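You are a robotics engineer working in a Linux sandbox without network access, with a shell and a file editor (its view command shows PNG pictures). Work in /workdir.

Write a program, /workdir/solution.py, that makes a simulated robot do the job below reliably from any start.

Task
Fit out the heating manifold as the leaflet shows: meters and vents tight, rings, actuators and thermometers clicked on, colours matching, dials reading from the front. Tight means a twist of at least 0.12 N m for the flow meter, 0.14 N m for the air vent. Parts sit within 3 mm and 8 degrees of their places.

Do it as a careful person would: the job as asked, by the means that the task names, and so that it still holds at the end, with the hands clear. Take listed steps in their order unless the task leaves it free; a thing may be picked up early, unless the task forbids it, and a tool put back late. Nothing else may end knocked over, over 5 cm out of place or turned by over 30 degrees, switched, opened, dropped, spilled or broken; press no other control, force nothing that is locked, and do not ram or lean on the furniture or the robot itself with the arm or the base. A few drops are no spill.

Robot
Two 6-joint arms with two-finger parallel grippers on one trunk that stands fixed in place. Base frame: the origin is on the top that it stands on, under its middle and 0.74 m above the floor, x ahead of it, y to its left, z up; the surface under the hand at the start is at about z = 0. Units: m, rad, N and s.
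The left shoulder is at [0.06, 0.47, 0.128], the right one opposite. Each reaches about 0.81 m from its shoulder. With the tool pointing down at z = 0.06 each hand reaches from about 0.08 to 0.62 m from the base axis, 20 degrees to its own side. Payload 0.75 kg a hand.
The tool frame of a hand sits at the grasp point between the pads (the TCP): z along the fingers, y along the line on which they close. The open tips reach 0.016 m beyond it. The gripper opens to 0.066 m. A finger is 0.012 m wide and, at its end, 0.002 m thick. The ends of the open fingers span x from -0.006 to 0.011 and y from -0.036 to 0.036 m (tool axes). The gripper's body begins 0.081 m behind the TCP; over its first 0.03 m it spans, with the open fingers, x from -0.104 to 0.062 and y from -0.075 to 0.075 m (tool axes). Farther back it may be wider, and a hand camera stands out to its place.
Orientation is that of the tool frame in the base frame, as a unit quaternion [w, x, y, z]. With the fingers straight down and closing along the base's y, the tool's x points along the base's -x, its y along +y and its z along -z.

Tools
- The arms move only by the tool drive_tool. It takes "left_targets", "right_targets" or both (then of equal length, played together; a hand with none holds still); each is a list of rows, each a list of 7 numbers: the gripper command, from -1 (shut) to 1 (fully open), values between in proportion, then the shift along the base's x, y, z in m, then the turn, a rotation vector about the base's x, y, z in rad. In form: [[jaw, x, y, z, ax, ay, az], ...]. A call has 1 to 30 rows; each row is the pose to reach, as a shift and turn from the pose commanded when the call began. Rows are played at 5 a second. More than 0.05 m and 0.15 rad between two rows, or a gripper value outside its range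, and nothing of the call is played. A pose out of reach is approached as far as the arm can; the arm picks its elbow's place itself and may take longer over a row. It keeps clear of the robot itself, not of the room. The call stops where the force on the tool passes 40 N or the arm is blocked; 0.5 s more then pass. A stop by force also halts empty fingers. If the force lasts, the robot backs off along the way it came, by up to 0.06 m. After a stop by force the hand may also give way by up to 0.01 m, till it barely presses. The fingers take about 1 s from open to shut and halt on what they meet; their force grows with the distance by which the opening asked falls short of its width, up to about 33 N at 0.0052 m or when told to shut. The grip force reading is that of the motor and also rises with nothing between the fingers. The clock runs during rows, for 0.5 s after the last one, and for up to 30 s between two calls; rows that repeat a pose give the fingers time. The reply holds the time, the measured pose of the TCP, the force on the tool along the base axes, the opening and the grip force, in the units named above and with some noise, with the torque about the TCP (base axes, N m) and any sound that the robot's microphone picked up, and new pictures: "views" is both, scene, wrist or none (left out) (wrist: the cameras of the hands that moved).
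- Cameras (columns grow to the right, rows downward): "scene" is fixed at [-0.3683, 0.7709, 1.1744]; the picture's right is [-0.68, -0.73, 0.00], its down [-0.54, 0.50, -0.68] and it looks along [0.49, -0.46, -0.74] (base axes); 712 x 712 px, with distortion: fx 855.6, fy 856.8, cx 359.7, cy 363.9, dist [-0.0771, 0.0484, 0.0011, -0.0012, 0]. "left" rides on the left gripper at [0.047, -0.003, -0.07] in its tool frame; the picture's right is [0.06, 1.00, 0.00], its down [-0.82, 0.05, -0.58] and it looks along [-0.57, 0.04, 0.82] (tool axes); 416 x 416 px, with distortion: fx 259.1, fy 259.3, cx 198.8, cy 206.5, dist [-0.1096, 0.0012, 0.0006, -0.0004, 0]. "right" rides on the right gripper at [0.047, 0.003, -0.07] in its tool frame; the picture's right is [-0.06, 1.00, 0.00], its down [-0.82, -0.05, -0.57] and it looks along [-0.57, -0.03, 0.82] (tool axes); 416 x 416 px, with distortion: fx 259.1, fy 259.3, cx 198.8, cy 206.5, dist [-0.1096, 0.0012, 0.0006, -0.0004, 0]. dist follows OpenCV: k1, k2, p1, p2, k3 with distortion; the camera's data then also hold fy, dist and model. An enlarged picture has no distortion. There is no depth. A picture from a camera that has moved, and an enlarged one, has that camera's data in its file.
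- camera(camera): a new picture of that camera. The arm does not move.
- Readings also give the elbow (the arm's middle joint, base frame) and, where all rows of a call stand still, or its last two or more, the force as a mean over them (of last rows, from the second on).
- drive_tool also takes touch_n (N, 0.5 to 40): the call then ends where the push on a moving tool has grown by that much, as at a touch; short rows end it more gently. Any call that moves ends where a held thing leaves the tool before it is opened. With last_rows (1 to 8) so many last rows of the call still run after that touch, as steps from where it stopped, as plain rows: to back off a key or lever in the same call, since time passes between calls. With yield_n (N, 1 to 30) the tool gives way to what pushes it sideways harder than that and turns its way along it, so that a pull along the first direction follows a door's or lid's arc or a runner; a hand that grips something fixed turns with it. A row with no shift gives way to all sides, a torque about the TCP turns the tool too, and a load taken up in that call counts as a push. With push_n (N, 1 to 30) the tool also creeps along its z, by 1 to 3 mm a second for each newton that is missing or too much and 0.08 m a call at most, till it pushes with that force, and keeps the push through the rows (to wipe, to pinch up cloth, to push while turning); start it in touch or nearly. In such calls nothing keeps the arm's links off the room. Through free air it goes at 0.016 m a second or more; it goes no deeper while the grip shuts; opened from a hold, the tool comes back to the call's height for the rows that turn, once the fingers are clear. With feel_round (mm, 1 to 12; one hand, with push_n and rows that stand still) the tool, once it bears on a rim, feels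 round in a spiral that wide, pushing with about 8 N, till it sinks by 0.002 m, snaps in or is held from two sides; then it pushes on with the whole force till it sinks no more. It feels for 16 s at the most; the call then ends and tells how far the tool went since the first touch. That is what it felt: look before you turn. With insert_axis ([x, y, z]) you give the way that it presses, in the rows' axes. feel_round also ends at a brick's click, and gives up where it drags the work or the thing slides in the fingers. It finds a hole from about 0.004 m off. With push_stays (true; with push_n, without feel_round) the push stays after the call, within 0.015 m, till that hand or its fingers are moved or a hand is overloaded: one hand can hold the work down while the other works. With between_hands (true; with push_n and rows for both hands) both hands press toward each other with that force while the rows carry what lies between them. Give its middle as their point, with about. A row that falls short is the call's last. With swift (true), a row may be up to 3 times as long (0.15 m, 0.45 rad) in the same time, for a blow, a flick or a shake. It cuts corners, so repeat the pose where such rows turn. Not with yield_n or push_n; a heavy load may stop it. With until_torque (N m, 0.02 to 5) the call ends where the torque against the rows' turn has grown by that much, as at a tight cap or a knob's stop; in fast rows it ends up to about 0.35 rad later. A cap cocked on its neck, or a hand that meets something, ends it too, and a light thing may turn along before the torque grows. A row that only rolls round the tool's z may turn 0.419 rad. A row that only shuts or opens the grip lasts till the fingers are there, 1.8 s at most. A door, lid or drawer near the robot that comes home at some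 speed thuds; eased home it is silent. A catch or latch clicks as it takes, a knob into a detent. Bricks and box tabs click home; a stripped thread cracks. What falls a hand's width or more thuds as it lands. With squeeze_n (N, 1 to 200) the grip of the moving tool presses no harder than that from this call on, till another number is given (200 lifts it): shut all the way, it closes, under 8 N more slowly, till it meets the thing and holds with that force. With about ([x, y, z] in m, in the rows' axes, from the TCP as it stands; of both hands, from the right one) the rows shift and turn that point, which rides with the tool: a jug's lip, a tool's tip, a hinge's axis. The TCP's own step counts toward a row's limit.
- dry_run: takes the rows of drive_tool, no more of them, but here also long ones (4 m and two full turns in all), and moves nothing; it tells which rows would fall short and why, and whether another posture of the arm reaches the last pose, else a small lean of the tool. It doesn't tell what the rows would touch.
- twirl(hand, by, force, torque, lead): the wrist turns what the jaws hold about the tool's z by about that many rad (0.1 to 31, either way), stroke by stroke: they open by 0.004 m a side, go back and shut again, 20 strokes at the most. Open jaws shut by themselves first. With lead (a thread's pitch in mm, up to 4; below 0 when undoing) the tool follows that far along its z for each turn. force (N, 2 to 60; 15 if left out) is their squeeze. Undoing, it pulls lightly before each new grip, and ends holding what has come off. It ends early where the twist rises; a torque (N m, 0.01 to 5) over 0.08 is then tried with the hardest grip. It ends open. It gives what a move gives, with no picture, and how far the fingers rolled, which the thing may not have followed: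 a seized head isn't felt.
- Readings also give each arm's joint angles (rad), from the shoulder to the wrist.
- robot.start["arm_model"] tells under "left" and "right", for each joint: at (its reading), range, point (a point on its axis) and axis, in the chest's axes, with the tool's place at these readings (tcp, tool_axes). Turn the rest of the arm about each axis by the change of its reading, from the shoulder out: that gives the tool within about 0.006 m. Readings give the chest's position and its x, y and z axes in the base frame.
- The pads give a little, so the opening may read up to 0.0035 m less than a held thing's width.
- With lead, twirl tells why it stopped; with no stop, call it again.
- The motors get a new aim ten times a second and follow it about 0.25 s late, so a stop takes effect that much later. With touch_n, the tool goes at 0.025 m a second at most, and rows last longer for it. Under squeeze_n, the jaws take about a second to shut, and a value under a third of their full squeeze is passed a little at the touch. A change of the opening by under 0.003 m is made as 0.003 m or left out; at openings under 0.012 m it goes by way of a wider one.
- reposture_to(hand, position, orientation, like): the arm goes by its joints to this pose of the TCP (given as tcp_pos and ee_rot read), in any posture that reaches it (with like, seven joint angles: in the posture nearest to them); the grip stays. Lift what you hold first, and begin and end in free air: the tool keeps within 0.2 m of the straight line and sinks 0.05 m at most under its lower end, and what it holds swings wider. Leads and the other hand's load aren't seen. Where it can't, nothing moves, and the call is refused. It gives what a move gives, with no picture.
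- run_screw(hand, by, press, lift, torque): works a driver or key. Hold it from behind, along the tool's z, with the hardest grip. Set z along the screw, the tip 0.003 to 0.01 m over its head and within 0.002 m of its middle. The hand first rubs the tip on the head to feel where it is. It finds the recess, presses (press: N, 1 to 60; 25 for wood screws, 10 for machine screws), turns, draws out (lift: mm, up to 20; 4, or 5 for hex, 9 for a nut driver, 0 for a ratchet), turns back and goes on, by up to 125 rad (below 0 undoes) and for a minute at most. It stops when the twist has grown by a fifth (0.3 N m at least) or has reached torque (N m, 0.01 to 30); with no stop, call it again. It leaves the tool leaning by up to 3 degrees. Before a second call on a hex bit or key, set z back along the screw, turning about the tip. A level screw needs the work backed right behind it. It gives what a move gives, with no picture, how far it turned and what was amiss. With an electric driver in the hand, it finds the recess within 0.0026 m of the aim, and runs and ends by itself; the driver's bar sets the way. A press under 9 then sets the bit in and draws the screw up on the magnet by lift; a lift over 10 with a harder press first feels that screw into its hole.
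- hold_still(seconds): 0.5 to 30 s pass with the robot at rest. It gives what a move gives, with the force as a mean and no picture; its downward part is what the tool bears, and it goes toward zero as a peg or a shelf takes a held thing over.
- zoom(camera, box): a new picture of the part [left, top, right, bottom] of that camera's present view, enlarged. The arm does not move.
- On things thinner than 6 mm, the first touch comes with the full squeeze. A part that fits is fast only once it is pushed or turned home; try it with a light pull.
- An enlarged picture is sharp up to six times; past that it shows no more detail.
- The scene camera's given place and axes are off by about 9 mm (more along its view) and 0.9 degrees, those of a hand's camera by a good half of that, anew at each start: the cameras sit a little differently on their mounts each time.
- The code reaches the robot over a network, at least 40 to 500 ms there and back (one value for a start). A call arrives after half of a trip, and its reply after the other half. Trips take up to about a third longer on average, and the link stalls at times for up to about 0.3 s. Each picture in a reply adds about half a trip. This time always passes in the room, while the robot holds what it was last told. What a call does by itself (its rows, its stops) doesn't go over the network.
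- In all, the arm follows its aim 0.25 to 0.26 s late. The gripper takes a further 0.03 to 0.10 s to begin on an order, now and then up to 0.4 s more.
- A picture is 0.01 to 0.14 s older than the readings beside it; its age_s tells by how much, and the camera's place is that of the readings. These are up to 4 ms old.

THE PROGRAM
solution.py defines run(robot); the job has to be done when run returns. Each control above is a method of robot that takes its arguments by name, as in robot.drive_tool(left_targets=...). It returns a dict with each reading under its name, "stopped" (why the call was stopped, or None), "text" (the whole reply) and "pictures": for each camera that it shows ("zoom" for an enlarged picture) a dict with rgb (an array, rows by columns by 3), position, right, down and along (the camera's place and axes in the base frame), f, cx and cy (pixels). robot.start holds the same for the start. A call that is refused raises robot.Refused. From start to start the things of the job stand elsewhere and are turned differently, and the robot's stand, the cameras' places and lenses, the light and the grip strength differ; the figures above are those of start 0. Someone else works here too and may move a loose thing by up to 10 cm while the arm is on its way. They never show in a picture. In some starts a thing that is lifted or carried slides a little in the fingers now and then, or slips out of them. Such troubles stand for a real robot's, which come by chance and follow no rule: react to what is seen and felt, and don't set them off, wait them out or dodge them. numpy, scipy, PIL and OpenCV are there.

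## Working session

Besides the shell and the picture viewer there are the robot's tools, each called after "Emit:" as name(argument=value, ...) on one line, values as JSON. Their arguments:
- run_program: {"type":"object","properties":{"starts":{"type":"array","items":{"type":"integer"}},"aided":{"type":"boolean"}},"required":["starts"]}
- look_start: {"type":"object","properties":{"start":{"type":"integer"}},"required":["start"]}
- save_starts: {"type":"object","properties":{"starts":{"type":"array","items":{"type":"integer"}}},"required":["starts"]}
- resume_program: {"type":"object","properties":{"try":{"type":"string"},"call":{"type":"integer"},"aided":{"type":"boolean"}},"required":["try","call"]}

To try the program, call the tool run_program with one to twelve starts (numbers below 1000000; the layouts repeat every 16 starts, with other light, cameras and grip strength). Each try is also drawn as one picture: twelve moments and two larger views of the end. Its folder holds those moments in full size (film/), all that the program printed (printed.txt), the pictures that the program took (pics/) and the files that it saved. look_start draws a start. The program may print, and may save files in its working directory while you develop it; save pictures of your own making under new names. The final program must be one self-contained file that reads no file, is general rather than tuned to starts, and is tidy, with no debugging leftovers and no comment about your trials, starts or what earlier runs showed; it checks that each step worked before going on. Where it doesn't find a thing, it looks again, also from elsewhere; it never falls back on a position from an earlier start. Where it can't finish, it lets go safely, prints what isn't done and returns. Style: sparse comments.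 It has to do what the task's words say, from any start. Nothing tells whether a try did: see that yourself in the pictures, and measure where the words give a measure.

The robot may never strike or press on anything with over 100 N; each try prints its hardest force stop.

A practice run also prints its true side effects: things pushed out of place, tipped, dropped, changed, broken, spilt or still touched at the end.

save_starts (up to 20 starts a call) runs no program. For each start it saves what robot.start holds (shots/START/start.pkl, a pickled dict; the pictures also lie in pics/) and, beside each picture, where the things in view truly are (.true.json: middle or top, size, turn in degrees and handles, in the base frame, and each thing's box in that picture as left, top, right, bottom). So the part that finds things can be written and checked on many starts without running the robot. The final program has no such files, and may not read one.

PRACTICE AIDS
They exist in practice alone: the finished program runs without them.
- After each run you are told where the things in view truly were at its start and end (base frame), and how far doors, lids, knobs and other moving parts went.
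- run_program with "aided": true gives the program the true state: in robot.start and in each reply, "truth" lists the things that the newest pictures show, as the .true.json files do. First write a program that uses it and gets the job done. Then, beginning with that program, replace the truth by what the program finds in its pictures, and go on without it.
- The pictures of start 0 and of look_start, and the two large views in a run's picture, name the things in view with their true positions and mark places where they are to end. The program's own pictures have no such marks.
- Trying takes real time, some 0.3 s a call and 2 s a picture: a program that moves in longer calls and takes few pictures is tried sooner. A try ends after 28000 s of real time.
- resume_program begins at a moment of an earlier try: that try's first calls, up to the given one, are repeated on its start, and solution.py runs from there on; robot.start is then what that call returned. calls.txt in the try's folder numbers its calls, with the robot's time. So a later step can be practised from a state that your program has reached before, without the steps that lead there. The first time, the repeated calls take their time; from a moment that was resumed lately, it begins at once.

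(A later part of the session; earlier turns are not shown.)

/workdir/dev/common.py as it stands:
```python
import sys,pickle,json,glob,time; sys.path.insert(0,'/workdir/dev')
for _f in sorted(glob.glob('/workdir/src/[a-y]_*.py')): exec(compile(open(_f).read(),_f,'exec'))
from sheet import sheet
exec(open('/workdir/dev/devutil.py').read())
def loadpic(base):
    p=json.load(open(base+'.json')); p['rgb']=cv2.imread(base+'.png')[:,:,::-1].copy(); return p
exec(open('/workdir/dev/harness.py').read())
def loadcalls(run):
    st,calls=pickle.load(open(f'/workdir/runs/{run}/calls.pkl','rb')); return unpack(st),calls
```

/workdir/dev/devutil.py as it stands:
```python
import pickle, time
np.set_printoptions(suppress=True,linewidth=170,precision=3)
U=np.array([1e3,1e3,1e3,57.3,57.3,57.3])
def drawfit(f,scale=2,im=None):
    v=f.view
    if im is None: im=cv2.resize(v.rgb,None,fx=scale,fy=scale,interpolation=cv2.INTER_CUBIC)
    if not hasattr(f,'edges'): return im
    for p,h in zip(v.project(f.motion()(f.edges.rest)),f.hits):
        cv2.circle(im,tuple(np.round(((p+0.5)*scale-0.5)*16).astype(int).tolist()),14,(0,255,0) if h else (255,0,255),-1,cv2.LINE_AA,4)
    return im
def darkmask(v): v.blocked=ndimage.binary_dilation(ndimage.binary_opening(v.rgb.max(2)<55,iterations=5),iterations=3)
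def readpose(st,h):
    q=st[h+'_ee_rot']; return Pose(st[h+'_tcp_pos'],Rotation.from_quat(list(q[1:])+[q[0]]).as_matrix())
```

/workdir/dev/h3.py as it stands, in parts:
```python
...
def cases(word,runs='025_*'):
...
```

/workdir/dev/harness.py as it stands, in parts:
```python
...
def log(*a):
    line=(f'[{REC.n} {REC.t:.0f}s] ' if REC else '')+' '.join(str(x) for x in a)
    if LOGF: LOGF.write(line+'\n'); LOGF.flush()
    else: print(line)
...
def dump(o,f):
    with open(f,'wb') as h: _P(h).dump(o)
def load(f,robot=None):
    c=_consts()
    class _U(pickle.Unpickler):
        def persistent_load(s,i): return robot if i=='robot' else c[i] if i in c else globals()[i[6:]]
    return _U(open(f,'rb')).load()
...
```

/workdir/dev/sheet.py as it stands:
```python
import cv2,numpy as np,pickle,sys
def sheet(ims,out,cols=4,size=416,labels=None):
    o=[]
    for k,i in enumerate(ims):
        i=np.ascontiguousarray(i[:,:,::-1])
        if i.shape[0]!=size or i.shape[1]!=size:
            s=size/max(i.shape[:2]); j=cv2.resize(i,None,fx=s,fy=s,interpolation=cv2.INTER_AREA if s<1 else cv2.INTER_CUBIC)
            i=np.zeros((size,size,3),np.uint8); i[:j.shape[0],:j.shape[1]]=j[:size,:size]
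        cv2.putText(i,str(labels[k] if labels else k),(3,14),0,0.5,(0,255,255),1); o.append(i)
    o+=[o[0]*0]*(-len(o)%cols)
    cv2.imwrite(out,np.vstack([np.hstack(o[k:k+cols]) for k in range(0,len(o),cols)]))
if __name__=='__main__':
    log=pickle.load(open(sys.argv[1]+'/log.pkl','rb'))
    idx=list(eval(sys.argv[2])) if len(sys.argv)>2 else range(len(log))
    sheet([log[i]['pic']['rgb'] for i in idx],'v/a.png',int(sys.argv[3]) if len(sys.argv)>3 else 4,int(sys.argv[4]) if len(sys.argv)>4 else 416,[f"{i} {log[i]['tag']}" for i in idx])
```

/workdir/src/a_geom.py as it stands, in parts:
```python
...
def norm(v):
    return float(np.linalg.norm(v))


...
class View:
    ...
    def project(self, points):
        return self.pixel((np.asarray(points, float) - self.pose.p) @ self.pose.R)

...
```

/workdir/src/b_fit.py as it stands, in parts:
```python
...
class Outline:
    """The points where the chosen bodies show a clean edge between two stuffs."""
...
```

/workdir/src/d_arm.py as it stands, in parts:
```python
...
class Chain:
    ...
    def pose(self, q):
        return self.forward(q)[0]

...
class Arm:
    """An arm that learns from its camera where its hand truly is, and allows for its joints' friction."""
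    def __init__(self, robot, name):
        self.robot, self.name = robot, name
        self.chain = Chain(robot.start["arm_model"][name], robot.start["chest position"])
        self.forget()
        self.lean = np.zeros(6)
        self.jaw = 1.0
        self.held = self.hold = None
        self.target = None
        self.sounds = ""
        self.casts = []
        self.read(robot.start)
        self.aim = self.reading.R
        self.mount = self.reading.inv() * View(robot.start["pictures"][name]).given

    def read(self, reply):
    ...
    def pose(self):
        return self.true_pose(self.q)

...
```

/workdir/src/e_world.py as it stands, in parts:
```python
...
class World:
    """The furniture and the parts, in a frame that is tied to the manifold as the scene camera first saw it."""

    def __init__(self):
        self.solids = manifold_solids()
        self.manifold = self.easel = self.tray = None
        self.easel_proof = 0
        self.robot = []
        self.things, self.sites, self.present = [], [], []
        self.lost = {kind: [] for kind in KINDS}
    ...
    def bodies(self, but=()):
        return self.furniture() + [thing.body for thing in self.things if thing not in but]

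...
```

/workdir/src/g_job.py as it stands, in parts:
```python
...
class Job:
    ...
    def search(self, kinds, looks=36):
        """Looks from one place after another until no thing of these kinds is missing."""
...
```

```bash
cd /workdir; cat dev/cases.py | head -40; ls runs/052_start4031 runs/052_start4031/v | tr '\n' ' '; python - <<'E'
import pickle,numpy as np
s,c=pickle.load(open('runs/052_start4031/calls.pkl','rb'))
for n,name,kw,r in c:
    if n>=104 and name=='drive_tool':
        rows=kw.get('right_targets') or []
        print(n,len(rows),np.round(rows[-1],4) if rows else '',r['right_tcp_pos'],r['right_gripper_width'],r['right_ft_force'],r['right_joint angles'])
E
```

```text
exec(open('/workdir/dev/common.py').read())
import os,re
Arm.permits=lambda a,tool,op: a.cramp(tool)<0.0
def fixw(w):
    for s in w.sites: s.__dict__.setdefault("stops",[])
    w.__dict__.setdefault('shunned',[]); w.shunned=[]; w.letdowns=[]; w.__dict__.setdefault('lost',{k:([w.last_seen[k]] if k in w.__dict__.get('last_seen',{}) else []) for k in KINDS}); return w
def cks(r): return sorted(int(f.split('_')[-1][:-4]) for f in glob.glob(f'/workdir/runs/{r}/ck_*.pkl'))
def stuck(pat):
    """(run, call, job, site, thing) for each first 'cannot be taken' of a thing that had been found"""
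    for f in sorted(glob.glob(f'/workdir/runs/{pat}*/log.txt')):
        r=f.split('/')[-2]; L=open(f).read().split('\n'); seen=[]
        for i,l in enumerate(L):
            if 'can be taken' not in l or ' lose ' not in L[i-1]: continue
            m=re.search(r'\[(\d+) .*lose (.*?)@\[(.*?)\] tilt (\d+)',L[i-1]); p=np.array(m[3].split(),float)/1000
            if any(norm(p-q)<0.015 for q in seen): continue
            seen.append(p); n=int(m[1])
            job=load(f'/workdir/runs/{r}/ck_{max(c for c in cks(r) if c<=n)}.pkl')
            w=job.world
            if not any(norm(t.pose.p-p)<0.004 for t in w.things):
                c=max(c for c in (int(os.path.basename(g)[:-4]) for g in glob.glob(f'/workdir/runs/{r}/v/*[0-9].pkl')) if c<=n)
                w,view,hand=load(f'/workdir/runs/{r}/v/{c}.pkl'); w.survey(view,hand); job.world=w
            t=min(w.things,key=lambda t:norm(t.pose.p-p))
            if norm(t.pose.p-p)>0.004: print('??',r,n); continue
            yield r,n,job,next(s for s in fixw(w).sites if s.kind is t.kind and not s.done),t
def topview(job,t,size=330,span=0.36):
    w=job.world; eye=t.middle+EZ*3; g=(np.arange(size)/size-0.5)*span
    pts=np.stack(np.meshgrid(-g,-g,indexing='ij'),-1).reshape(-1,2); d=np.c_[pts,np.full(len(pts),-3.0)]; d/=np.linalg.norm(d,axis=1)[:,None]
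    depth,stuff,own=cast(w.bodies()+w.robot,eye,d)
    im=np.array([c[1] for c in COLOURS.values()],np.uint8)[stuff].reshape(size,size,3).copy()
    cv2.circle(im,(size//2,size//2),int(0.045/span*size),(0,255,0),1); return im
runs/052_start4031: calls.pkl calls.txt ck_101.pkl ck_81.pkl ck_89.pkl film film.png log.txt pics printed.txt solution.py v  runs/052_start4031/v: 101.pkl 101s.pkl 106.pkl 106s.pkl 11.pkl 13.pkl 130.pkl 130s.pkl 15.pkl 154.pkl 154s.pkl 165.pkl 165s.pkl 17.pkl 19.pkl 21.pkl 25.pkl 28.pkl 30.pkl 33.pkl 36.pkl 39.pkl 41.pkl 45.pkl 48.pkl 53.pkl 58.pkl 60.pkl 63.pkl 66.pkl 70.pkl 72.pkl 76.pkl 8.pkl 81.pkl 85.pkl 91.pkl 91h.pkl scene.pkl 104 19 [ 0.0303 -0.115   0.3838 -0.0374 -0.0097  0.0056  2.0376] [0.3627, -0.0213, 0.1482] 0.034 [9.4, 13.7, 4.4] [0.984, 0.766, 0.0, 0.654, -0.017, 1.752, -2.77]
107 7 [ 0.0303 -0.0051  0.0025 -0.0575  0.0065 -0.0048  0.0003] [0.3556, -0.0208, 0.0869] 0.034 [9.0, 12.6, 0.8] [0.997, 0.73, 0.0, 0.925, -0.019, 1.515, -2.759]
108 2 [ 0.0303  0.0054 -0.0005 -0.0061 -0.0062  0.0112 -0.0116] [0.356, -0.0212, 0.0878] 0.034 [-6.4, -9.5, -3.2] [0.991, 0.73, 0.0, 0.922, -0.012, 1.518, -2.759]
109 2 [ 0.0303 -0.0026  0.0028  0.0021 -0.002  -0.0102  0.0108] [0.3581, -0.0196, 0.0925] 0.034 [-7.2, -12.0, -2.9] [0.993, 0.733, 0.0, 0.902, -0.019, 1.529, -2.759]
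110 2 [ 0.0303 -0.0027 -0.0022  0.0058  0.0095  0.0005 -0.0001] [0.356, -0.0197, 0.0889] 0.034 [9.2, 11.8, 0.3] [0.997, 0.731, 0.0, 0.916, -0.019, 1.518, -2.759]
111 1 [-1.  0.  0.  0.  0.  0.  0.] [0.3571, -0.0219, 0.089] 0.0235 [8.8, 11.9, 1.6] [0.995, 0.73, 0.0, 0.92, -0.023, 1.52, -2.759]
112 5 [-1.00e+00  1.00e-03 -2.80e-03 -1.81e-02 -2.85e-02  1.78e-02  9.00e-04] [0.3572, -0.0219, 0.0891] 0.0235 [3.6, 4.9, 9.0] [0.993, 0.728, 0.0, 0.923, -0.023, 1.517, -2.759]
113 1 [-1.      0.      0.      0.      0.0013 -0.0105 -0.4099] [0.357, -0.0214, 0.089] 0.0235 [-0.2, -0.1, 5.0] [0.995, 0.726, 0.0, 0.925, -0.021, 1.515, -2.372]
114 1 [-1.      0.      0.      0.      0.0013 -0.0105 -0.4099] [0.3569, -0.0206, 0.0888] 0.0235 [-1.2, -0.8, 2.4] [0.995, 0.728, 0.0, 0.923, -0.021, 1.511, -1.962]
115 1 [-1.      0.      0.      0.      0.0013 -0.0105 -0.4099] [0.3571, -0.0201, 0.0887] 0.0235 [1.7, 2.7, 4.8] [0.995, 0.728, 0.0, 0.923, -0.021, 1.51, -1.552]
116 1 [-1.      0.      0.      0.      0.0013 -0.0105 -0.4099] [0.3576, -0.0197, 0.0886] 0.0235 [7.5, 12.0, 8.1] [0.995, 0.728, 0.0, 0.925, -0.021, 1.504, -1.14]
117 1 [-1.      0.      0.      0.      0.0013 -0.0105 -0.4099] [0.3583, -0.0194, 0.0883] 0.0235 [5.8, 7.6, 5.5] [0.993, 0.728, 0.0, 0.925, -0.021, 1.503, -0.73]
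118 1 [-1.      0.      0.      0.      0.0013 -0.0105 -0.4099] [0.359, -0.0197, 0.0883] 0.0235 [4.2, 3.8, 3.8] [0.993, 0.728, 0.0, 0.925, -0.023, 1.501, -0.319]
119 1 [-1.      0.      0.      0.      0.0013 -0.0105 -0.4099] [0.3595, -0.02, 0.0881] 0.0235 [7.5, 10.9, 7.0] [0.993, 0.728, 0.0, 0.925, -0.026, 1.501, 0.089]
120 1 [-1.      0.      0.      0.      0.0013 -0.0105 -0.4099] [0.3597, -0.0203, 0.0881] 0.0235 [5.8, 7.2, 6.0] [0.993, 0.728, 0.0, 0.927, -0.026, 1.501, 0.501]
121 1 [-1.      0.      0.      0.      0.0013 -0.0105 -0.4099] [0.3601, -0.0212, 0.0878] 0.0235 [5.9, 6.9, 6.1] [0.99, 0.728, 0.0, 0.927, -0.023, 1.501, 0.913]
122 1 [-1.      0.      0.      0.      0.0013 -0.0105 -0.4099] [0.3601, -0.0218, 0.0877] 0.0235 [0.7, -1.2, 1.9] [0.99, 0.728, 0.0, 0.929, -0.023, 1.504, 1.319]
123 1 [-1.      0.      0.      0.      0.0013 -0.0105 -0.4099] [0.3597, -0.0223, 0.0876] 0.0235 [0.6, -1.8, 3.5] [0.99, 0.728, 0.0, 0.929, -0.023, 1.506, 1.738]
124 1 [-1.      0.      0.      0.      0.0013 -0.0105 -0.4099] [0.3592, -0.0226, 0.0877] 0.0235 [2.6, -0.5, 4.9] [0.99, 0.728, 0.0, 0.929, -0.023, 1.51, 2.142]
125 1 [-1.      0.      0.      0.      0.0013 -0.0105 -0.4099] [0.3586, -0.0224, 0.0875] 0.0235 [-4.5, -8.0, 0.9] [0.991, 0.728, 0.0, 0.929, -0.023, 1.511, 2.552]
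126 4 [-1.      0.0031  0.0017  0.0123  0.0254 -0.0175  0.0152] [0.3585, -0.0224, 0.0874] 0.0235 [2.8, 2.9, 0.5] [0.991, 0.728, 0.0, 0.927, -0.023, 1.511, 2.557]
127 1 [0.0303 0.     0.     0.     0.     0.     0.    ] [0.3576, -0.0214, 0.0873] 0.0335 [2.6, 4.0, -0.2] [0.991, 0.728, 0.0, 0.929, -0.016, 1.51, 2.557]
128 13 [ 3.0300e-02  0.0000e+00  0.0000e+00  0.0000e+00 -1.1120e-01  3.0000e-04
  5.3288e+00] [0.3585, -0.0204, 0.0881] 0.0335 [4.1, 7.3, 1.0] [0.991, 0.728, 0.0, 0.927, -0.017, 1.504, -2.768]
131 1 [ 0.0303 -0.0034  0.0042 -0.0051 -0.0059  0.0068 -0.0125] [0.357, -0.019, 0.088] 0.0335 [-7.5, -12.1, -2.4] [0.995, 0.735, 0.0, 0.913, -0.016, 1.517, -2.773]
132 2 [ 0.0303 -0.0019 -0.0029  0.0075  0.0034 -0.0046 -0.0094] [0.3554, -0.0205, 0.0844] 0.0335 [5.5, 7.9, -1.6] [0.997, 0.733, 0.0, 0.927, -0.016, 1.511, -2.761]
133 2 [ 0.0303  0.0022  0.0022 -0.0064 -0.0078  0.0014  0.0001] [0.3558, -0.0195, 0.0883] 0.0335 [-5.0, -7.9, -1.6] [0.997, 0.735, 0.0, 0.913, -0.016, 1.52, -2.759]
134 2 [ 0.0303  0.0006 -0.0005 -0.0015 -0.0042 -0.0015  0.0002] [0.3568, -0.0197, 0.0897] 0.0335 [-5.7, -10.8, -1.3] [0.997, 0.735, 0.0, 0.908, -0.023, 1.524, -2.761]
135 1 [-1.  0.  0.  0.  0.  0.  0.] [0.3584, -0.021, 0.0896] 0.0235 [-1.6, -4.5, 2.5] [0.995, 0.735, 0.0, 0.909, -0.028, 1.525, -2.759]
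136 3 [-1.00e+00 -5.00e-04 -3.90e-03 -9.40e-03 -1.64e-02  1.38e-02  7.00e-04] [0.3583, -0.0211, 0.0896] 0.0235 [1.2, 2.0, 8.5] [0.995, 0.731, 0.0, 0.915, -0.028, 1.52, -2.759]
137 1 [-1.      0.      0.      0.      0.002  -0.0129 -0.4098] [0.3583, -0.021, 0.0894] 0.0235 [1.5, 3.8, 8.1] [0.995, 0.731, 0.0, 0.915, -0.028, 1.52, -2.361]
138 1 [-1.      0.      0.      0.      0.002  -0.0129 -0.4098] [0.3583, -0.0209, 0.0893] 0.0233 [1.4, 1.5, 7.7] [0.995, 0.731, 0.0, 0.915, -0.028, 1.518, -1.953]
139 1 [-1.      0.      0.      0.      0.002  -0.0129 -0.4098] [0.3584, -0.0208, 0.0892] 0.0233 [1.6, 0.3, 7.2] [0.995, 0.731, 0.0, 0.915, -0.028, 1.518, -1.545]
140 1 [-1.      0.      0.      0.      0.002  -0.0129 -0.4098] [0.3583, -0.0207, 0.0887] 0.0233 [3.3, 4.2, 9.4] [0.995, 0.731, 0.0, 0.916, -0.026, 1.517, -1.131]
141 1 [-1.      0.      0.      0.      0.002  -0.0129 -0.4098] [0.3585, -0.0207, 0.0886] 0.0233 [4.4, 2.5, 9.5] [0.995, 0.731, 0.0, 0.916, -0.026, 1.517, -0.721]
142 1 [-1.      0.      0.      0.      0.002  -0.0129 -0.4098] [0.3586, -0.0207, 0.0885] 0.0233 [2.2, 2.1, 9.3] [0.995, 0.731, 0.0, 0.916, -0.026, 1.517, -0.314]
143 1 [-1.      0.      0.      0.      0.002  -0.0129 -0.4098] [0.3587, -0.0207, 0.0884] 0.0233 [-3.8, -8.3, 5.0] [0.993, 0.733, 0.0, 0.913, -0.026, 1.518, 0.098]
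144 1 [-1.      0.      0.      0.      0.002  -0.0129 -0.4098] [0.3588, -0.0209, 0.0882] 0.0233 [3.7, 3.1, 9.8] [0.993, 0.735, 0.0, 0.913, -0.026, 1.52, 0.51]
145 1 [-1.      0.      0.      0.      0.002  -0.0129 -0.4098] [0.3588, -0.0209, 0.0884] 0.0233 [2.1, 0.7, 9.0] [0.993, 0.735, 0.0, 0.913, -0.026, 1.52, 0.916]
146 1 [-1.      0.      0.      0.      0.002  -0.0129 -0.4098] [0.3588, -0.021, 0.0883] 0.0233 [0.5, -1.0, 7.6] [0.993, 0.735, 0.0, 0.913, -0.024, 1.52, 1.328]
147 1 [-1.      0.      0.      0.      0.002  -0.0129 -0.4098] [0.3588, -0.0211, 0.0882] 0.0233 [2.2, 0.7, 7.2] [0.993, 0.735, 0.0, 0.913, -0.024, 1.52, 1.737]
148 1 [-1.      0.      0.      0.      0.002  -0.0129 -0.4098] [0.3587, -0.0212, 0.088] 0.0233 [2.0, 2.2, 9.7] [0.993, 0.735, 0.0, 0.915, -0.023, 1.52, 2.147]
149 1 [-1.      0.      0.      0.      0.002  -0.0129 -0.4098] [0.3585, -0.0212, 0.0879] 0.0233 [3.1, 1.8, 10.3] [0.991, 0.735, 0.0, 0.915, -0.023, 1.52, 2.557]
150 4 [-1.      0.0018  0.0019  0.0121  0.0265 -0.0112  0.0095] [0.3586, -0.0211, 0.0879] 0.0233 [-2.8, -4.1, -0.9] [0.991, 0.735, 0.0, 0.913, -0.021, 1.52, 2.566]
151 1 [0.0303 0.     0.     0.     0.     0.     0.    ] [0.3581, -0.0217, 0.0879] 0.0343 [-6.2, -10.1, -2.3] [0.991, 0.735, 0.0, 0.913, -0.019, 1.524, 2.566]
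152 13 [ 0.0303  0.      0.      0.     -0.0867  0.0251  5.3292] [0.3577, -0.0215, 0.0846] 0.0343 [3.5, 4.6, 0.4] [0.991, 0.735, 0.0, 0.925, -0.019, 1.51, -2.754]
155 1 [ 0.0303 -0.0048  0.0015  0.0013  0.0033 -0.0023 -0.0066] [0.3527, -0.019, 0.0807] 0.0343 [9.0, 13.1, 0.3] [1.002, 0.733, 0.0, 0.941, -0.019, 1.496, -2.756]
156 2 [ 0.0303  0.0082 -0.0016 -0.0046 -0.0101  0.0031  0.0033] [0.3556, -0.0188, 0.0868] 0.0343 [-8.5, -10.9, -2.4] [0.998, 0.738, 0.0, 0.911, -0.019, 1.52, -2.759]
157 2 [ 0.0303 -0.0005 -0.0024  0.0068  0.0092 -0.0092 -0.0003] [0.3555, -0.0197, 0.0834] 0.0343 [7.4, 13.5, 2.0] [0.998, 0.737, 0.0, 0.923, -0.019, 1.511, -2.768]
158 1 [-1.  0.  0.  0.  0.  0.  0.] [0.357, -0.0219, 0.0829] 0.0248 [3.4, 8.4, 0.3] [0.993, 0.731, 0.0, 0.935, -0.023, 1.503, -2.768]
159 5 [-1.00e+00 -3.40e-03 -1.00e-04 -1.81e-02 -2.67e-02  2.03e-02 -9.00e-04] [0.357, -0.0221, 0.083] 0.0248 [1.4, 2.4, 9.4] [0.993, 0.73, 0.0, 0.939, -0.023, 1.501, -2.768]
160 1 [-1.      0.      0.      0.      0.0018 -0.0119 -0.4098] [0.3566, -0.0213, 0.0826] 0.0247 [-5.6, -8.7, 3.9] [0.995, 0.731, 0.0, 0.935, -0.021, 1.501, -2.388]
161 4 [-1.      0.0013  0.0029  0.0134  0.0245 -0.014   0.0307] [0.3566, -0.0212, 0.0825] 0.0245 [2.5, 3.3, 0.5] [0.995, 0.735, 0.0, 0.93, -0.021, 1.506, -2.381]
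162 1 [0.0303 0.     0.     0.     0.     0.     0.    ] [0.3566, -0.0212, 0.0826] 0.0345 [1.5, 3.2, -1.4] [0.995, 0.735, 0.0, 0.93, -0.021, 1.506, -2.381]
163 7 [ 0.0303  0.0015 -0.0001  0.0603 -0.007   0.0054 -0.0195] [0.3575, -0.0185, 0.1485] 0.0345 [-8.6, -14.1, -4.2] [0.995, 0.757, 0.0, 0.67, -0.019, 1.742, -2.381]
```

```bash
cd /workdir; cat dev/common.py; grep -n "^def " dev/devutil.py dev/sheet.py; cat > dev/t_4031.py <<'E'
exec(open('/workdir/dev/cases.py').read())
np.set_printoptions(precision=1,suppress=True,linewidth=200)
job=load('/workdir/runs/052_start4031/ck_101.pkl')
for a in job.arms:
    print(a.name,'joints deg',np.degrees(a.error[:6]),'mount',a.error[6:9]*1000,np.degrees(a.error[9:12]),'base',a.error[12:15]*1000,np.degrees(a.error[15:]))
ims=[]
for n in (106,130,154,165):
    w,view,hand,k=load(f'/workdir/runs/052_start4031/v/{n}s.pkl')
    print(n,'cam',view.pose.p*1000,'given',view.given.p*1000,'hand',hand[0][1].p*1000,hand[1][1].p*1000)
    S=2.2
    im=cv2.resize(np.clip(view.rgb*1.8,0,255).astype(np.uint8),None,fx=S,fy=S,interpolation=cv2.INTER_CUBIC)
    b=w.bodies()+hand
    o=Outline(view,b,range(len(b)),3,0.5)
    for u,v in view.project(o.points): cv2.circle(im,(int((u+.5)*S),int((v+.5)*S)),1,(0,255,0),-1)
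    ims.append(im[...,::-1])
cv2.imwrite('/workdir/v/a.png',np.vstack([np.hstack(ims[:2]),np.hstack(ims[2:])]))
E
OMP_NUM_THREADS=1 python dev/t_4031.py
```

```text
import sys,pickle,json,glob,time; sys.path.insert(0,'/workdir/dev')
for _f in sorted(glob.glob('/workdir/src/[a-y]_*.py')): exec(compile(open(_f).read(),_f,'exec'))
from sheet import sheet
exec(open('/workdir/dev/devutil.py').read())
def loadpic(base):
    p=json.load(open(base+'.json')); p['rgb']=cv2.imread(base+'.png')[:,:,::-1].copy(); return p
exec(open('/workdir/dev/harness.py').read())
def loadcalls(run):
    st,calls=pickle.load(open(f'/workdir/runs/{run}/calls.pkl','rb')); return unpack(st),calls
dev/devutil.py:4:def drawfit(f,scale=2,im=None):
dev/devutil.py:11:def darkmask(v): v.blocked=ndimage.binary_dilation(ndimage.binary_opening(v.rgb.max(2)<55,iterations=5),iterations=3)
dev/devutil.py:12:def readpose(st,h):
dev/sheet.py:2:def sheet(ims,out,cols=4,size=416,labels=None):
left joints deg [ 0.6  0.2 -0.1 -1.7  0.7 -2.8] mount [-5.9 -5.9  3.3] [ 0.  -0.  -0.3] base [-3.6 -2.2  0.9] [ 0.1 -0.1 -0.3]
right joints deg [-0.4 -0.5 -0.4  0.7 -0.8  4. ] mount [1.7 3.1 3.4] [-0.9 -0.2 -1.7] base [-19.6  -0.8   4.4] [ 0.   0.2 -0.3]
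106 cam [397.2  -2.5 223.3] given [403.5   5.9 215.6] hand [343.3  -7.6 157. ] [360.4 -37.  157.1]
130 cam [393.4  -1.8 165.4] given [398.3   6.6 157.8] hand [340.1  -6.7  98.6] [357.3 -35.4  98.4]
154 cam [394.2  -2.4 161.2] given [398.5   6.4 153.5] hand [340.1  -6.7  94.7] [357.4 -36.3  94.5]
165 cam [396.8 -19.7 225. ] given [404.5  -8.2 218.6] hand [344.6  -3.7 158.7] [349.8 -37.8 158.6]
```

View /workdir/v/a.png

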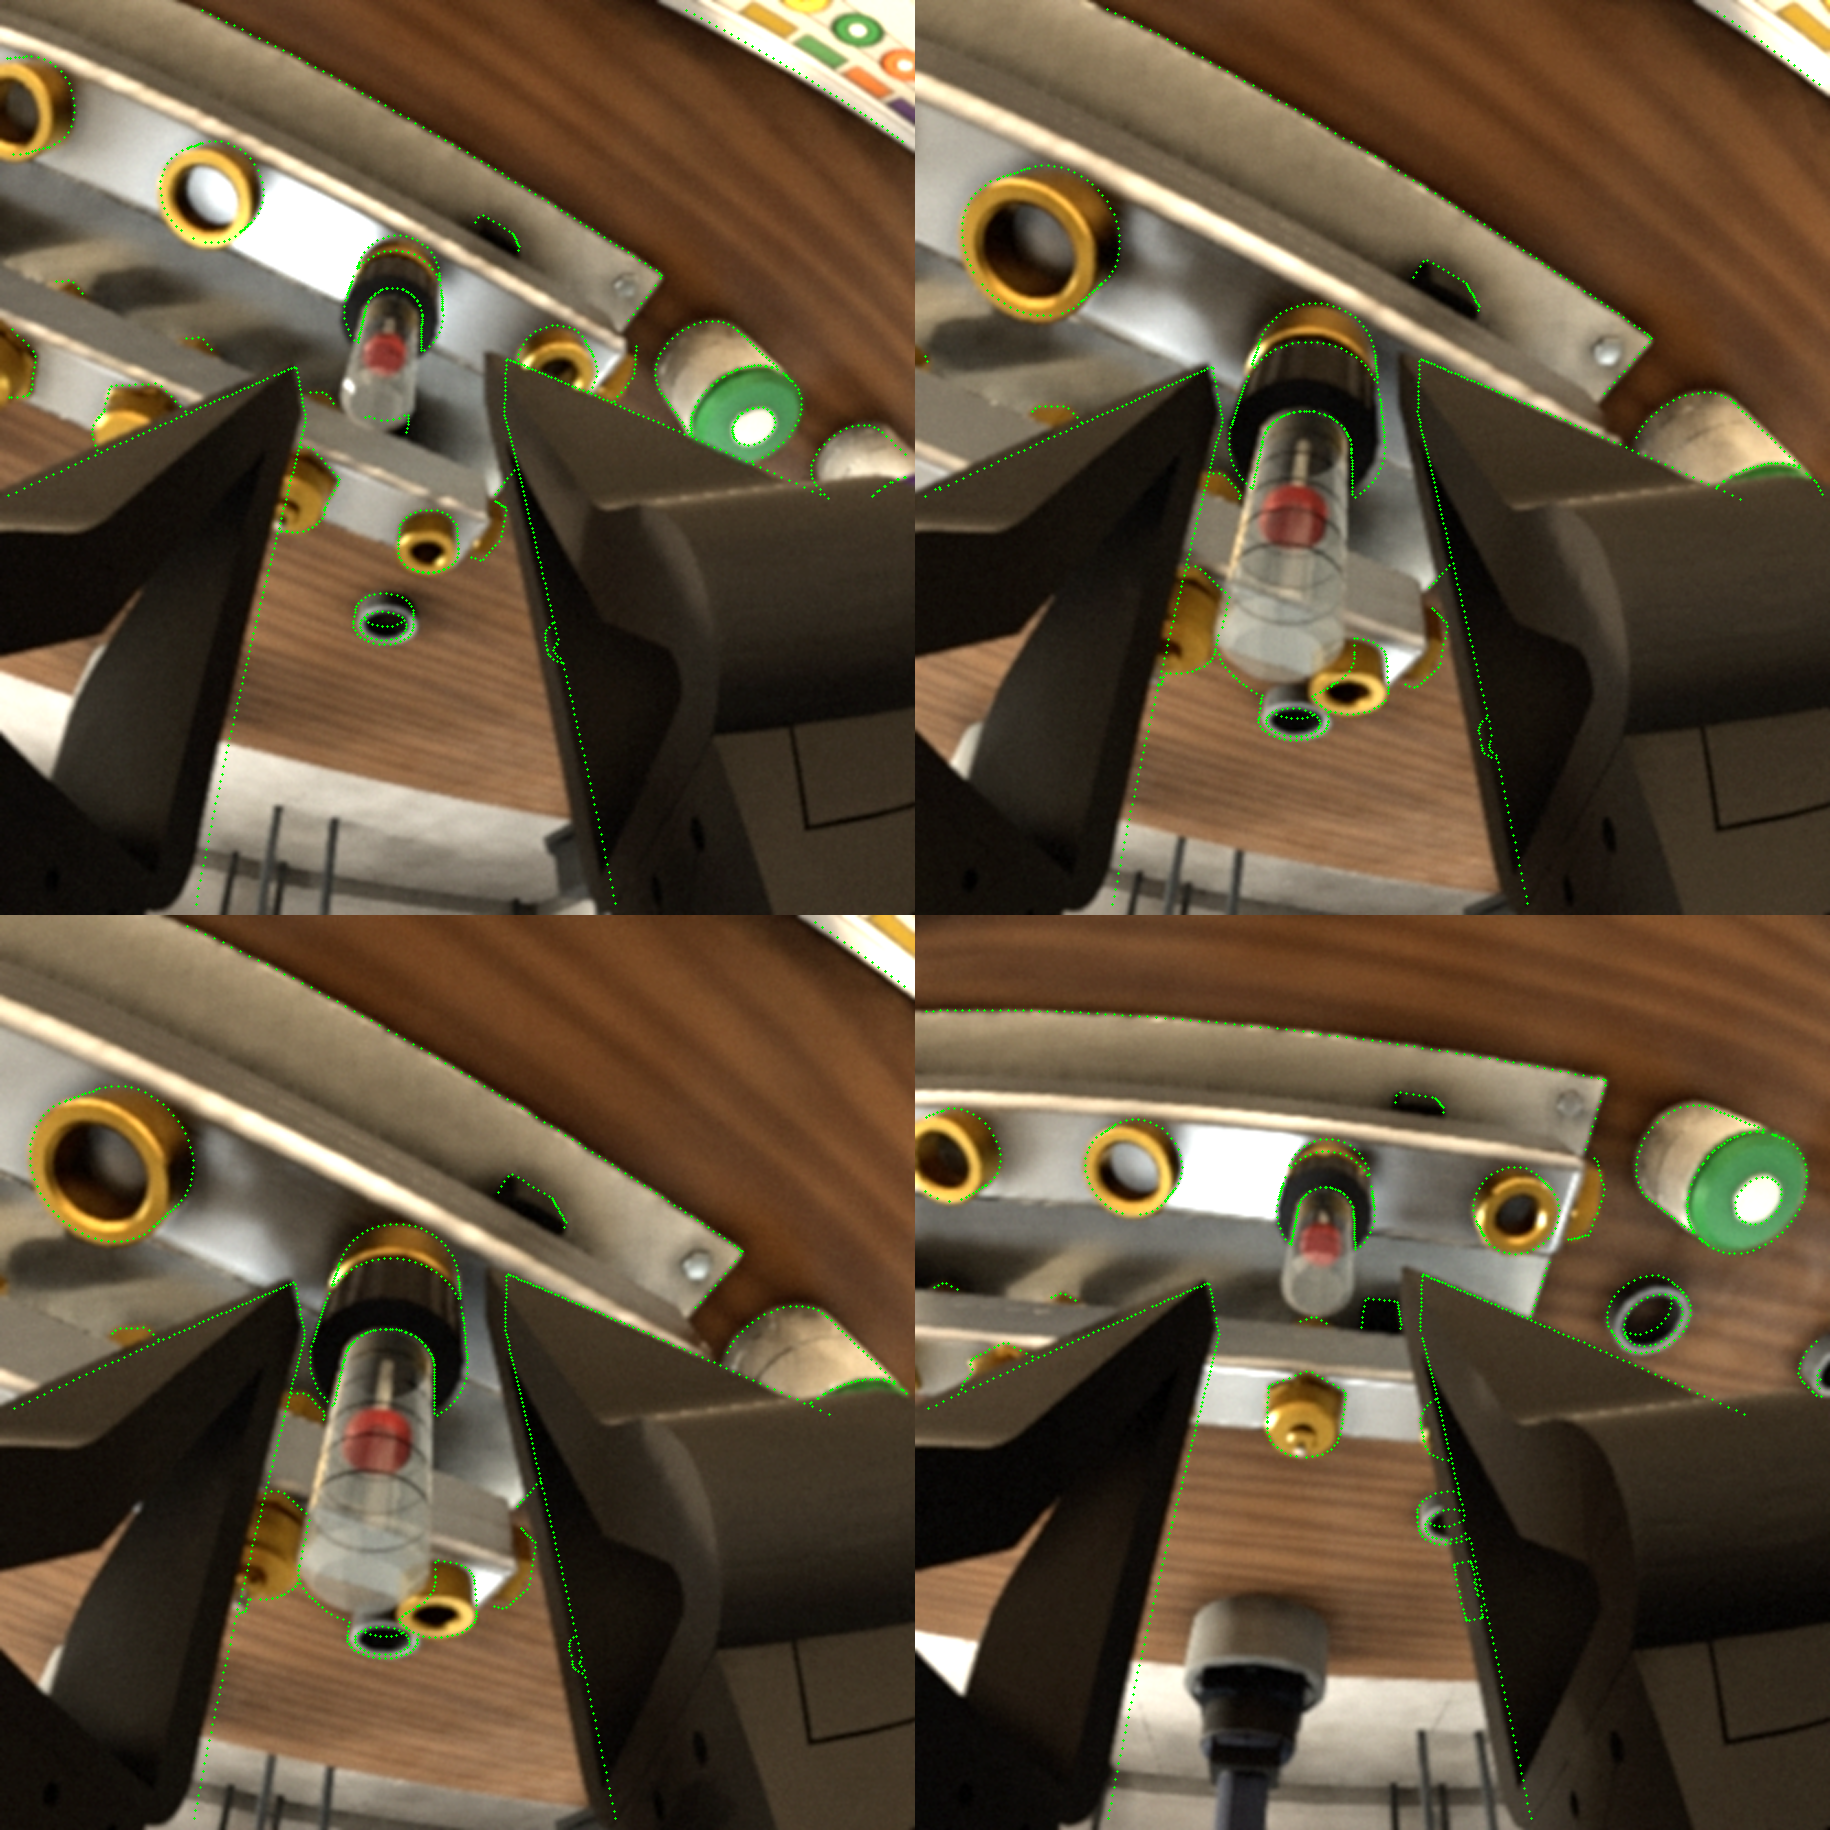

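```bash
cd /workdir; cat dev/devutil.py; cat > dev/t_4031b.py <<'E'
exec(open('/workdir/dev/cases.py').read())
np.set_printoptions(precision=1,suppress=True,linewidth=200)
ims=[]
for n in (8,11,25,28):
    w,view,hand=load(f'/workdir/runs/052_start4031/v/{n}.pkl')
    S=2.2
    im=cv2.resize(np.clip(view.rgb*1.8,0,255).astype(np.uint8),None,fx=S,fy=S,interpolation=cv2.INTER_CUBIC)
    b=w.bodies()+hand
    o=Outline(view,b,[len(b)-2,len(b)-1],3,0.5)
    for u,v in view.project(o.points): cv2.circle(im,(int((u+.5)*S),int((v+.5)*S)),1,(0,255,0),-1)
    ims.append(im[...,::-1])
cv2.imwrite('/workdir/v/a.png',np.vstack([np.hstack(ims[:2]),np.hstack(ims[2:])]))
E
OMP_NUM_THREADS=1 python dev/t_4031b.py
```

```text
import pickle, time
np.set_printoptions(suppress=True,linewidth=170,precision=3)
U=np.array([1e3,1e3,1e3,57.3,57.3,57.3])
def drawfit(f,scale=2,im=None):
    v=f.view
    if im is None: im=cv2.resize(v.rgb,None,fx=scale,fy=scale,interpolation=cv2.INTER_CUBIC)
    if not hasattr(f,'edges'): return im
    for p,h in zip(v.project(f.motion()(f.edges.rest)),f.hits):
        cv2.circle(im,tuple(np.round(((p+0.5)*scale-0.5)*16).astype(int).tolist()),14,(0,255,0) if h else (255,0,255),-1,cv2.LINE_AA,4)
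    return im
def darkmask(v): v.blocked=ndimage.binary_dilation(ndimage.binary_opening(v.rgb.max(2)<55,iterations=5),iterations=3)
def readpose(st,h):
    q=st[h+'_ee_rot']; return Pose(st[h+'_tcp_pos'],Rotation.from_quat(list(q[1:])+[q[0]]).as_matrix())
```

View /workdir/v/a.png

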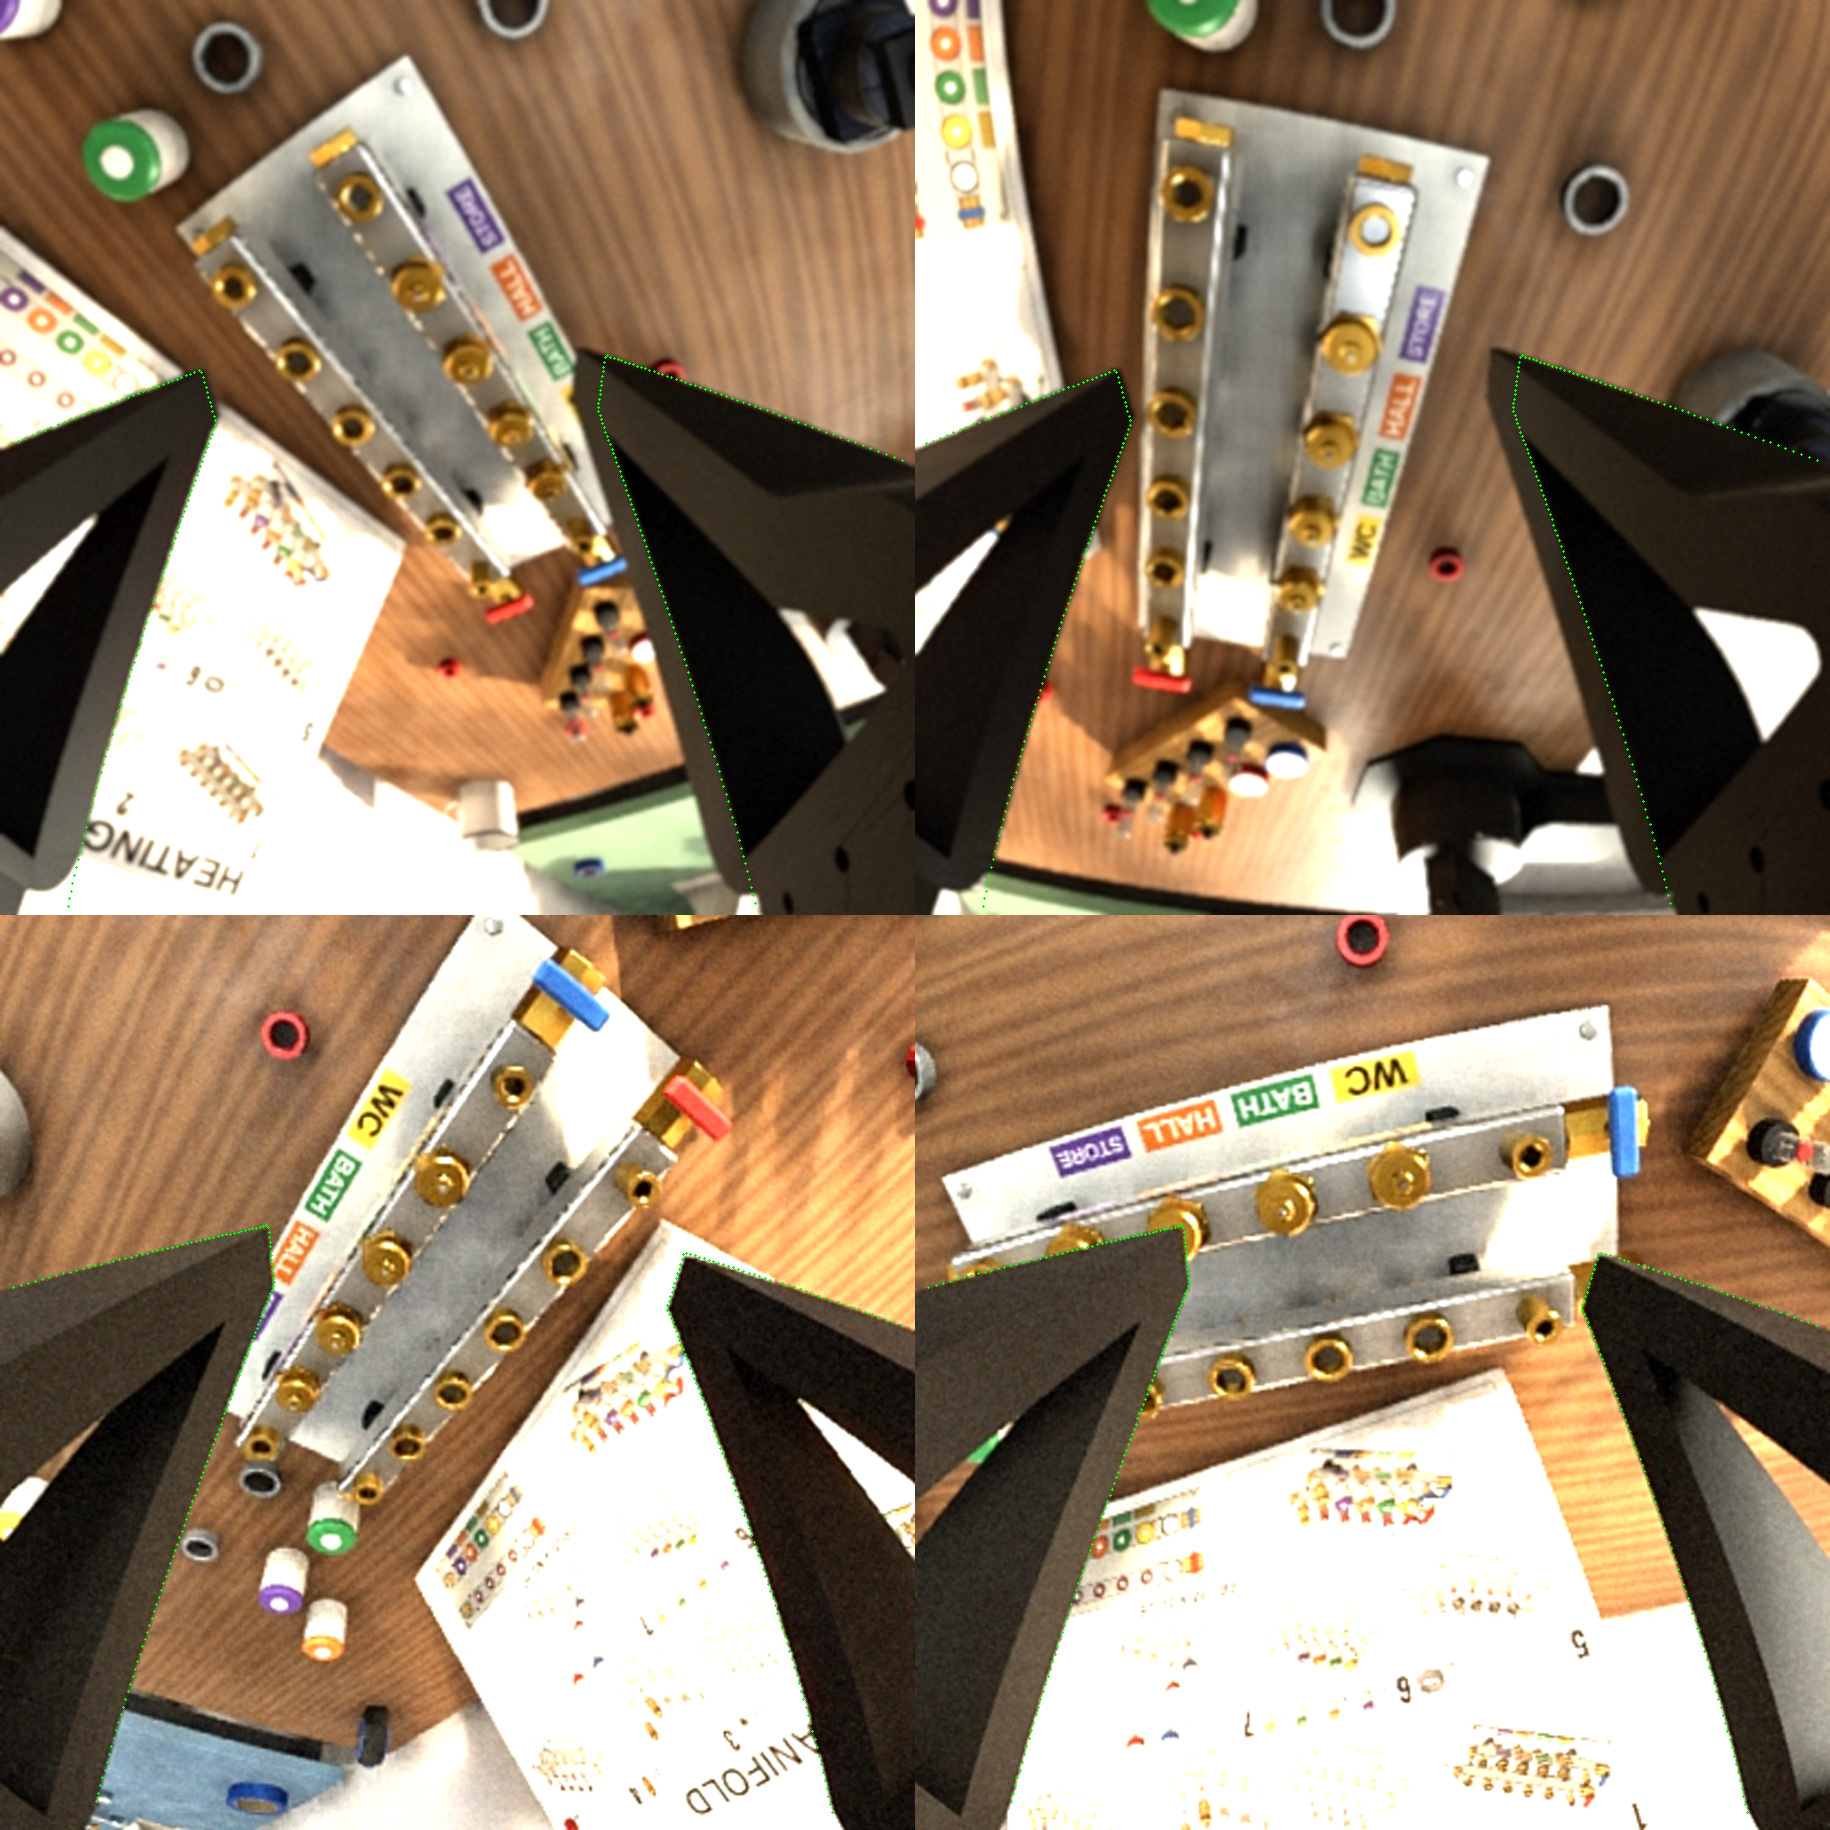

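```bash
cd /workdir; cat > dev/mountdata.py <<'E'
exec(open('/workdir/dev/cases.py').read())
import types
data={}
for f in sorted(glob.glob('/workdir/runs/*/log.txt'))[::-1]:
    r=f.split('/')[-2]; start=r.split('start')[1]
    if int(r[:3])<28 or start in data or not os.path.exists(f'/workdir/runs/{r}/calls.pkl'): continue
    try:
        st,calls=loadcalls(r)
        if 'arm_model' not in st or st.get('t',0)>1: continue
        L=open(f).read()
        m=re.search(r'\[(\d+) \d+s\] search',L)
        if not m: continue
        last=int(m[1]); cams={n:kw.get('camera') for n,name,kw,rep in calls if name=='camera'}
        out={}
        for name in('left','right'):
            a=Arm(types.SimpleNamespace(start=st),name); vs=[]
            for n in range(last+1):
                if cams.get(n)==name and os.path.exists(f'/workdir/runs/{r}/v/{n}.pkl'):
                    w,view,hand=load(f'/workdir/runs/{r}/v/{n}.pkl'); vs.append(view); width=norm(hand[0][1].p-hand[1][1].p)
            if len(vs)>=5: out[name]=(a.mount,width,vs)
        if len(out)==2: data[start]=out
    except Exception as e: print(r,repr(e)[:80])
print(len(data),list(data)); dump(data,'/workdir/dev/mountdata.pkl')
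E
OMP_NUM_THREADS=1 python dev/mountdata.py | tail; ls -la dev/mountdata.pkl; df -h /workdir | tail -1; ls runs | grep -E "^0(41|49|50)_" | wc -l
```

```text
/dev/vda        252G   29G   54G  35% /
36ls: cannot access 'dev/mountdata.pkl': No such file or directory
```

```bash
cd /workdir; free -m; OMP_NUM_THREADS=1 python dev/mountdata.py; echo rc $?
```

```text
Shell command timed out.
Tool interaction exceeded 880.0 seconds.
```

```bash

```

```text
(no output)
```

```bash
cd /workdir; pkill -f mountdata; free -m; cat > dev/mountdata.py <<'E'
exec(open('/workdir/dev/cases.py').read())
import types,gc
os.makedirs('/workdir/dev/md',exist_ok=True); done=set()
for f in sorted(glob.glob('/workdir/runs/*/log.txt'))[::-1]:
    r=f.split('/')[-2]; start=r.split('start')[1]
    if int(r[:3])<28 or start in done or not os.path.exists(f'/workdir/runs/{r}/calls.pkl'): continue
    try:
        L=open(f).read(20000)
        m=re.search(r'\[(\d+) \d+s\] search',L)
        if not m or int(m[1])>90 or 'furniture' not in L: continue
        st,calls=loadcalls(r)
        last=int(m[1]); cams={n:kw.get('camera') for n,name,kw,rep in calls if name=='camera'}
        out={}
        for name in('left','right'):
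            a=Arm(types.SimpleNamespace(start=st),name); vs=[]
            for n in range(last+1):
                if cams.get(n)==name and os.path.exists(f'/workdir/runs/{r}/v/{n}.pkl'):
                    w,view,hand=load(f'/workdir/runs/{r}/v/{n}.pkl'); vs.append(view); width=norm(hand[0][1].p-hand[1][1].p)
            if len(vs)>=5: out[name]=(a,width,vs,w); a.robot=None
        if len(out)==2: dump(out,f'/workdir/dev/md/{start}.pkl'); done.add(start)
    except Exception as e: print(r,repr(e)[:80],flush=True)
    gc.collect()
print(len(done))
E
(ulimit -v 2500000; OMP_NUM_THREADS=1 OPENBLAS_NUM_THREADS=1 timeout 400 python dev/mountdata.py | tail); ls dev/md | wc -l
```

```text
               total        used        free      shared  buff/cache   available
Mem:            3984         435        3448          13         388        3549
Swap:              0           0           0
86
86
```

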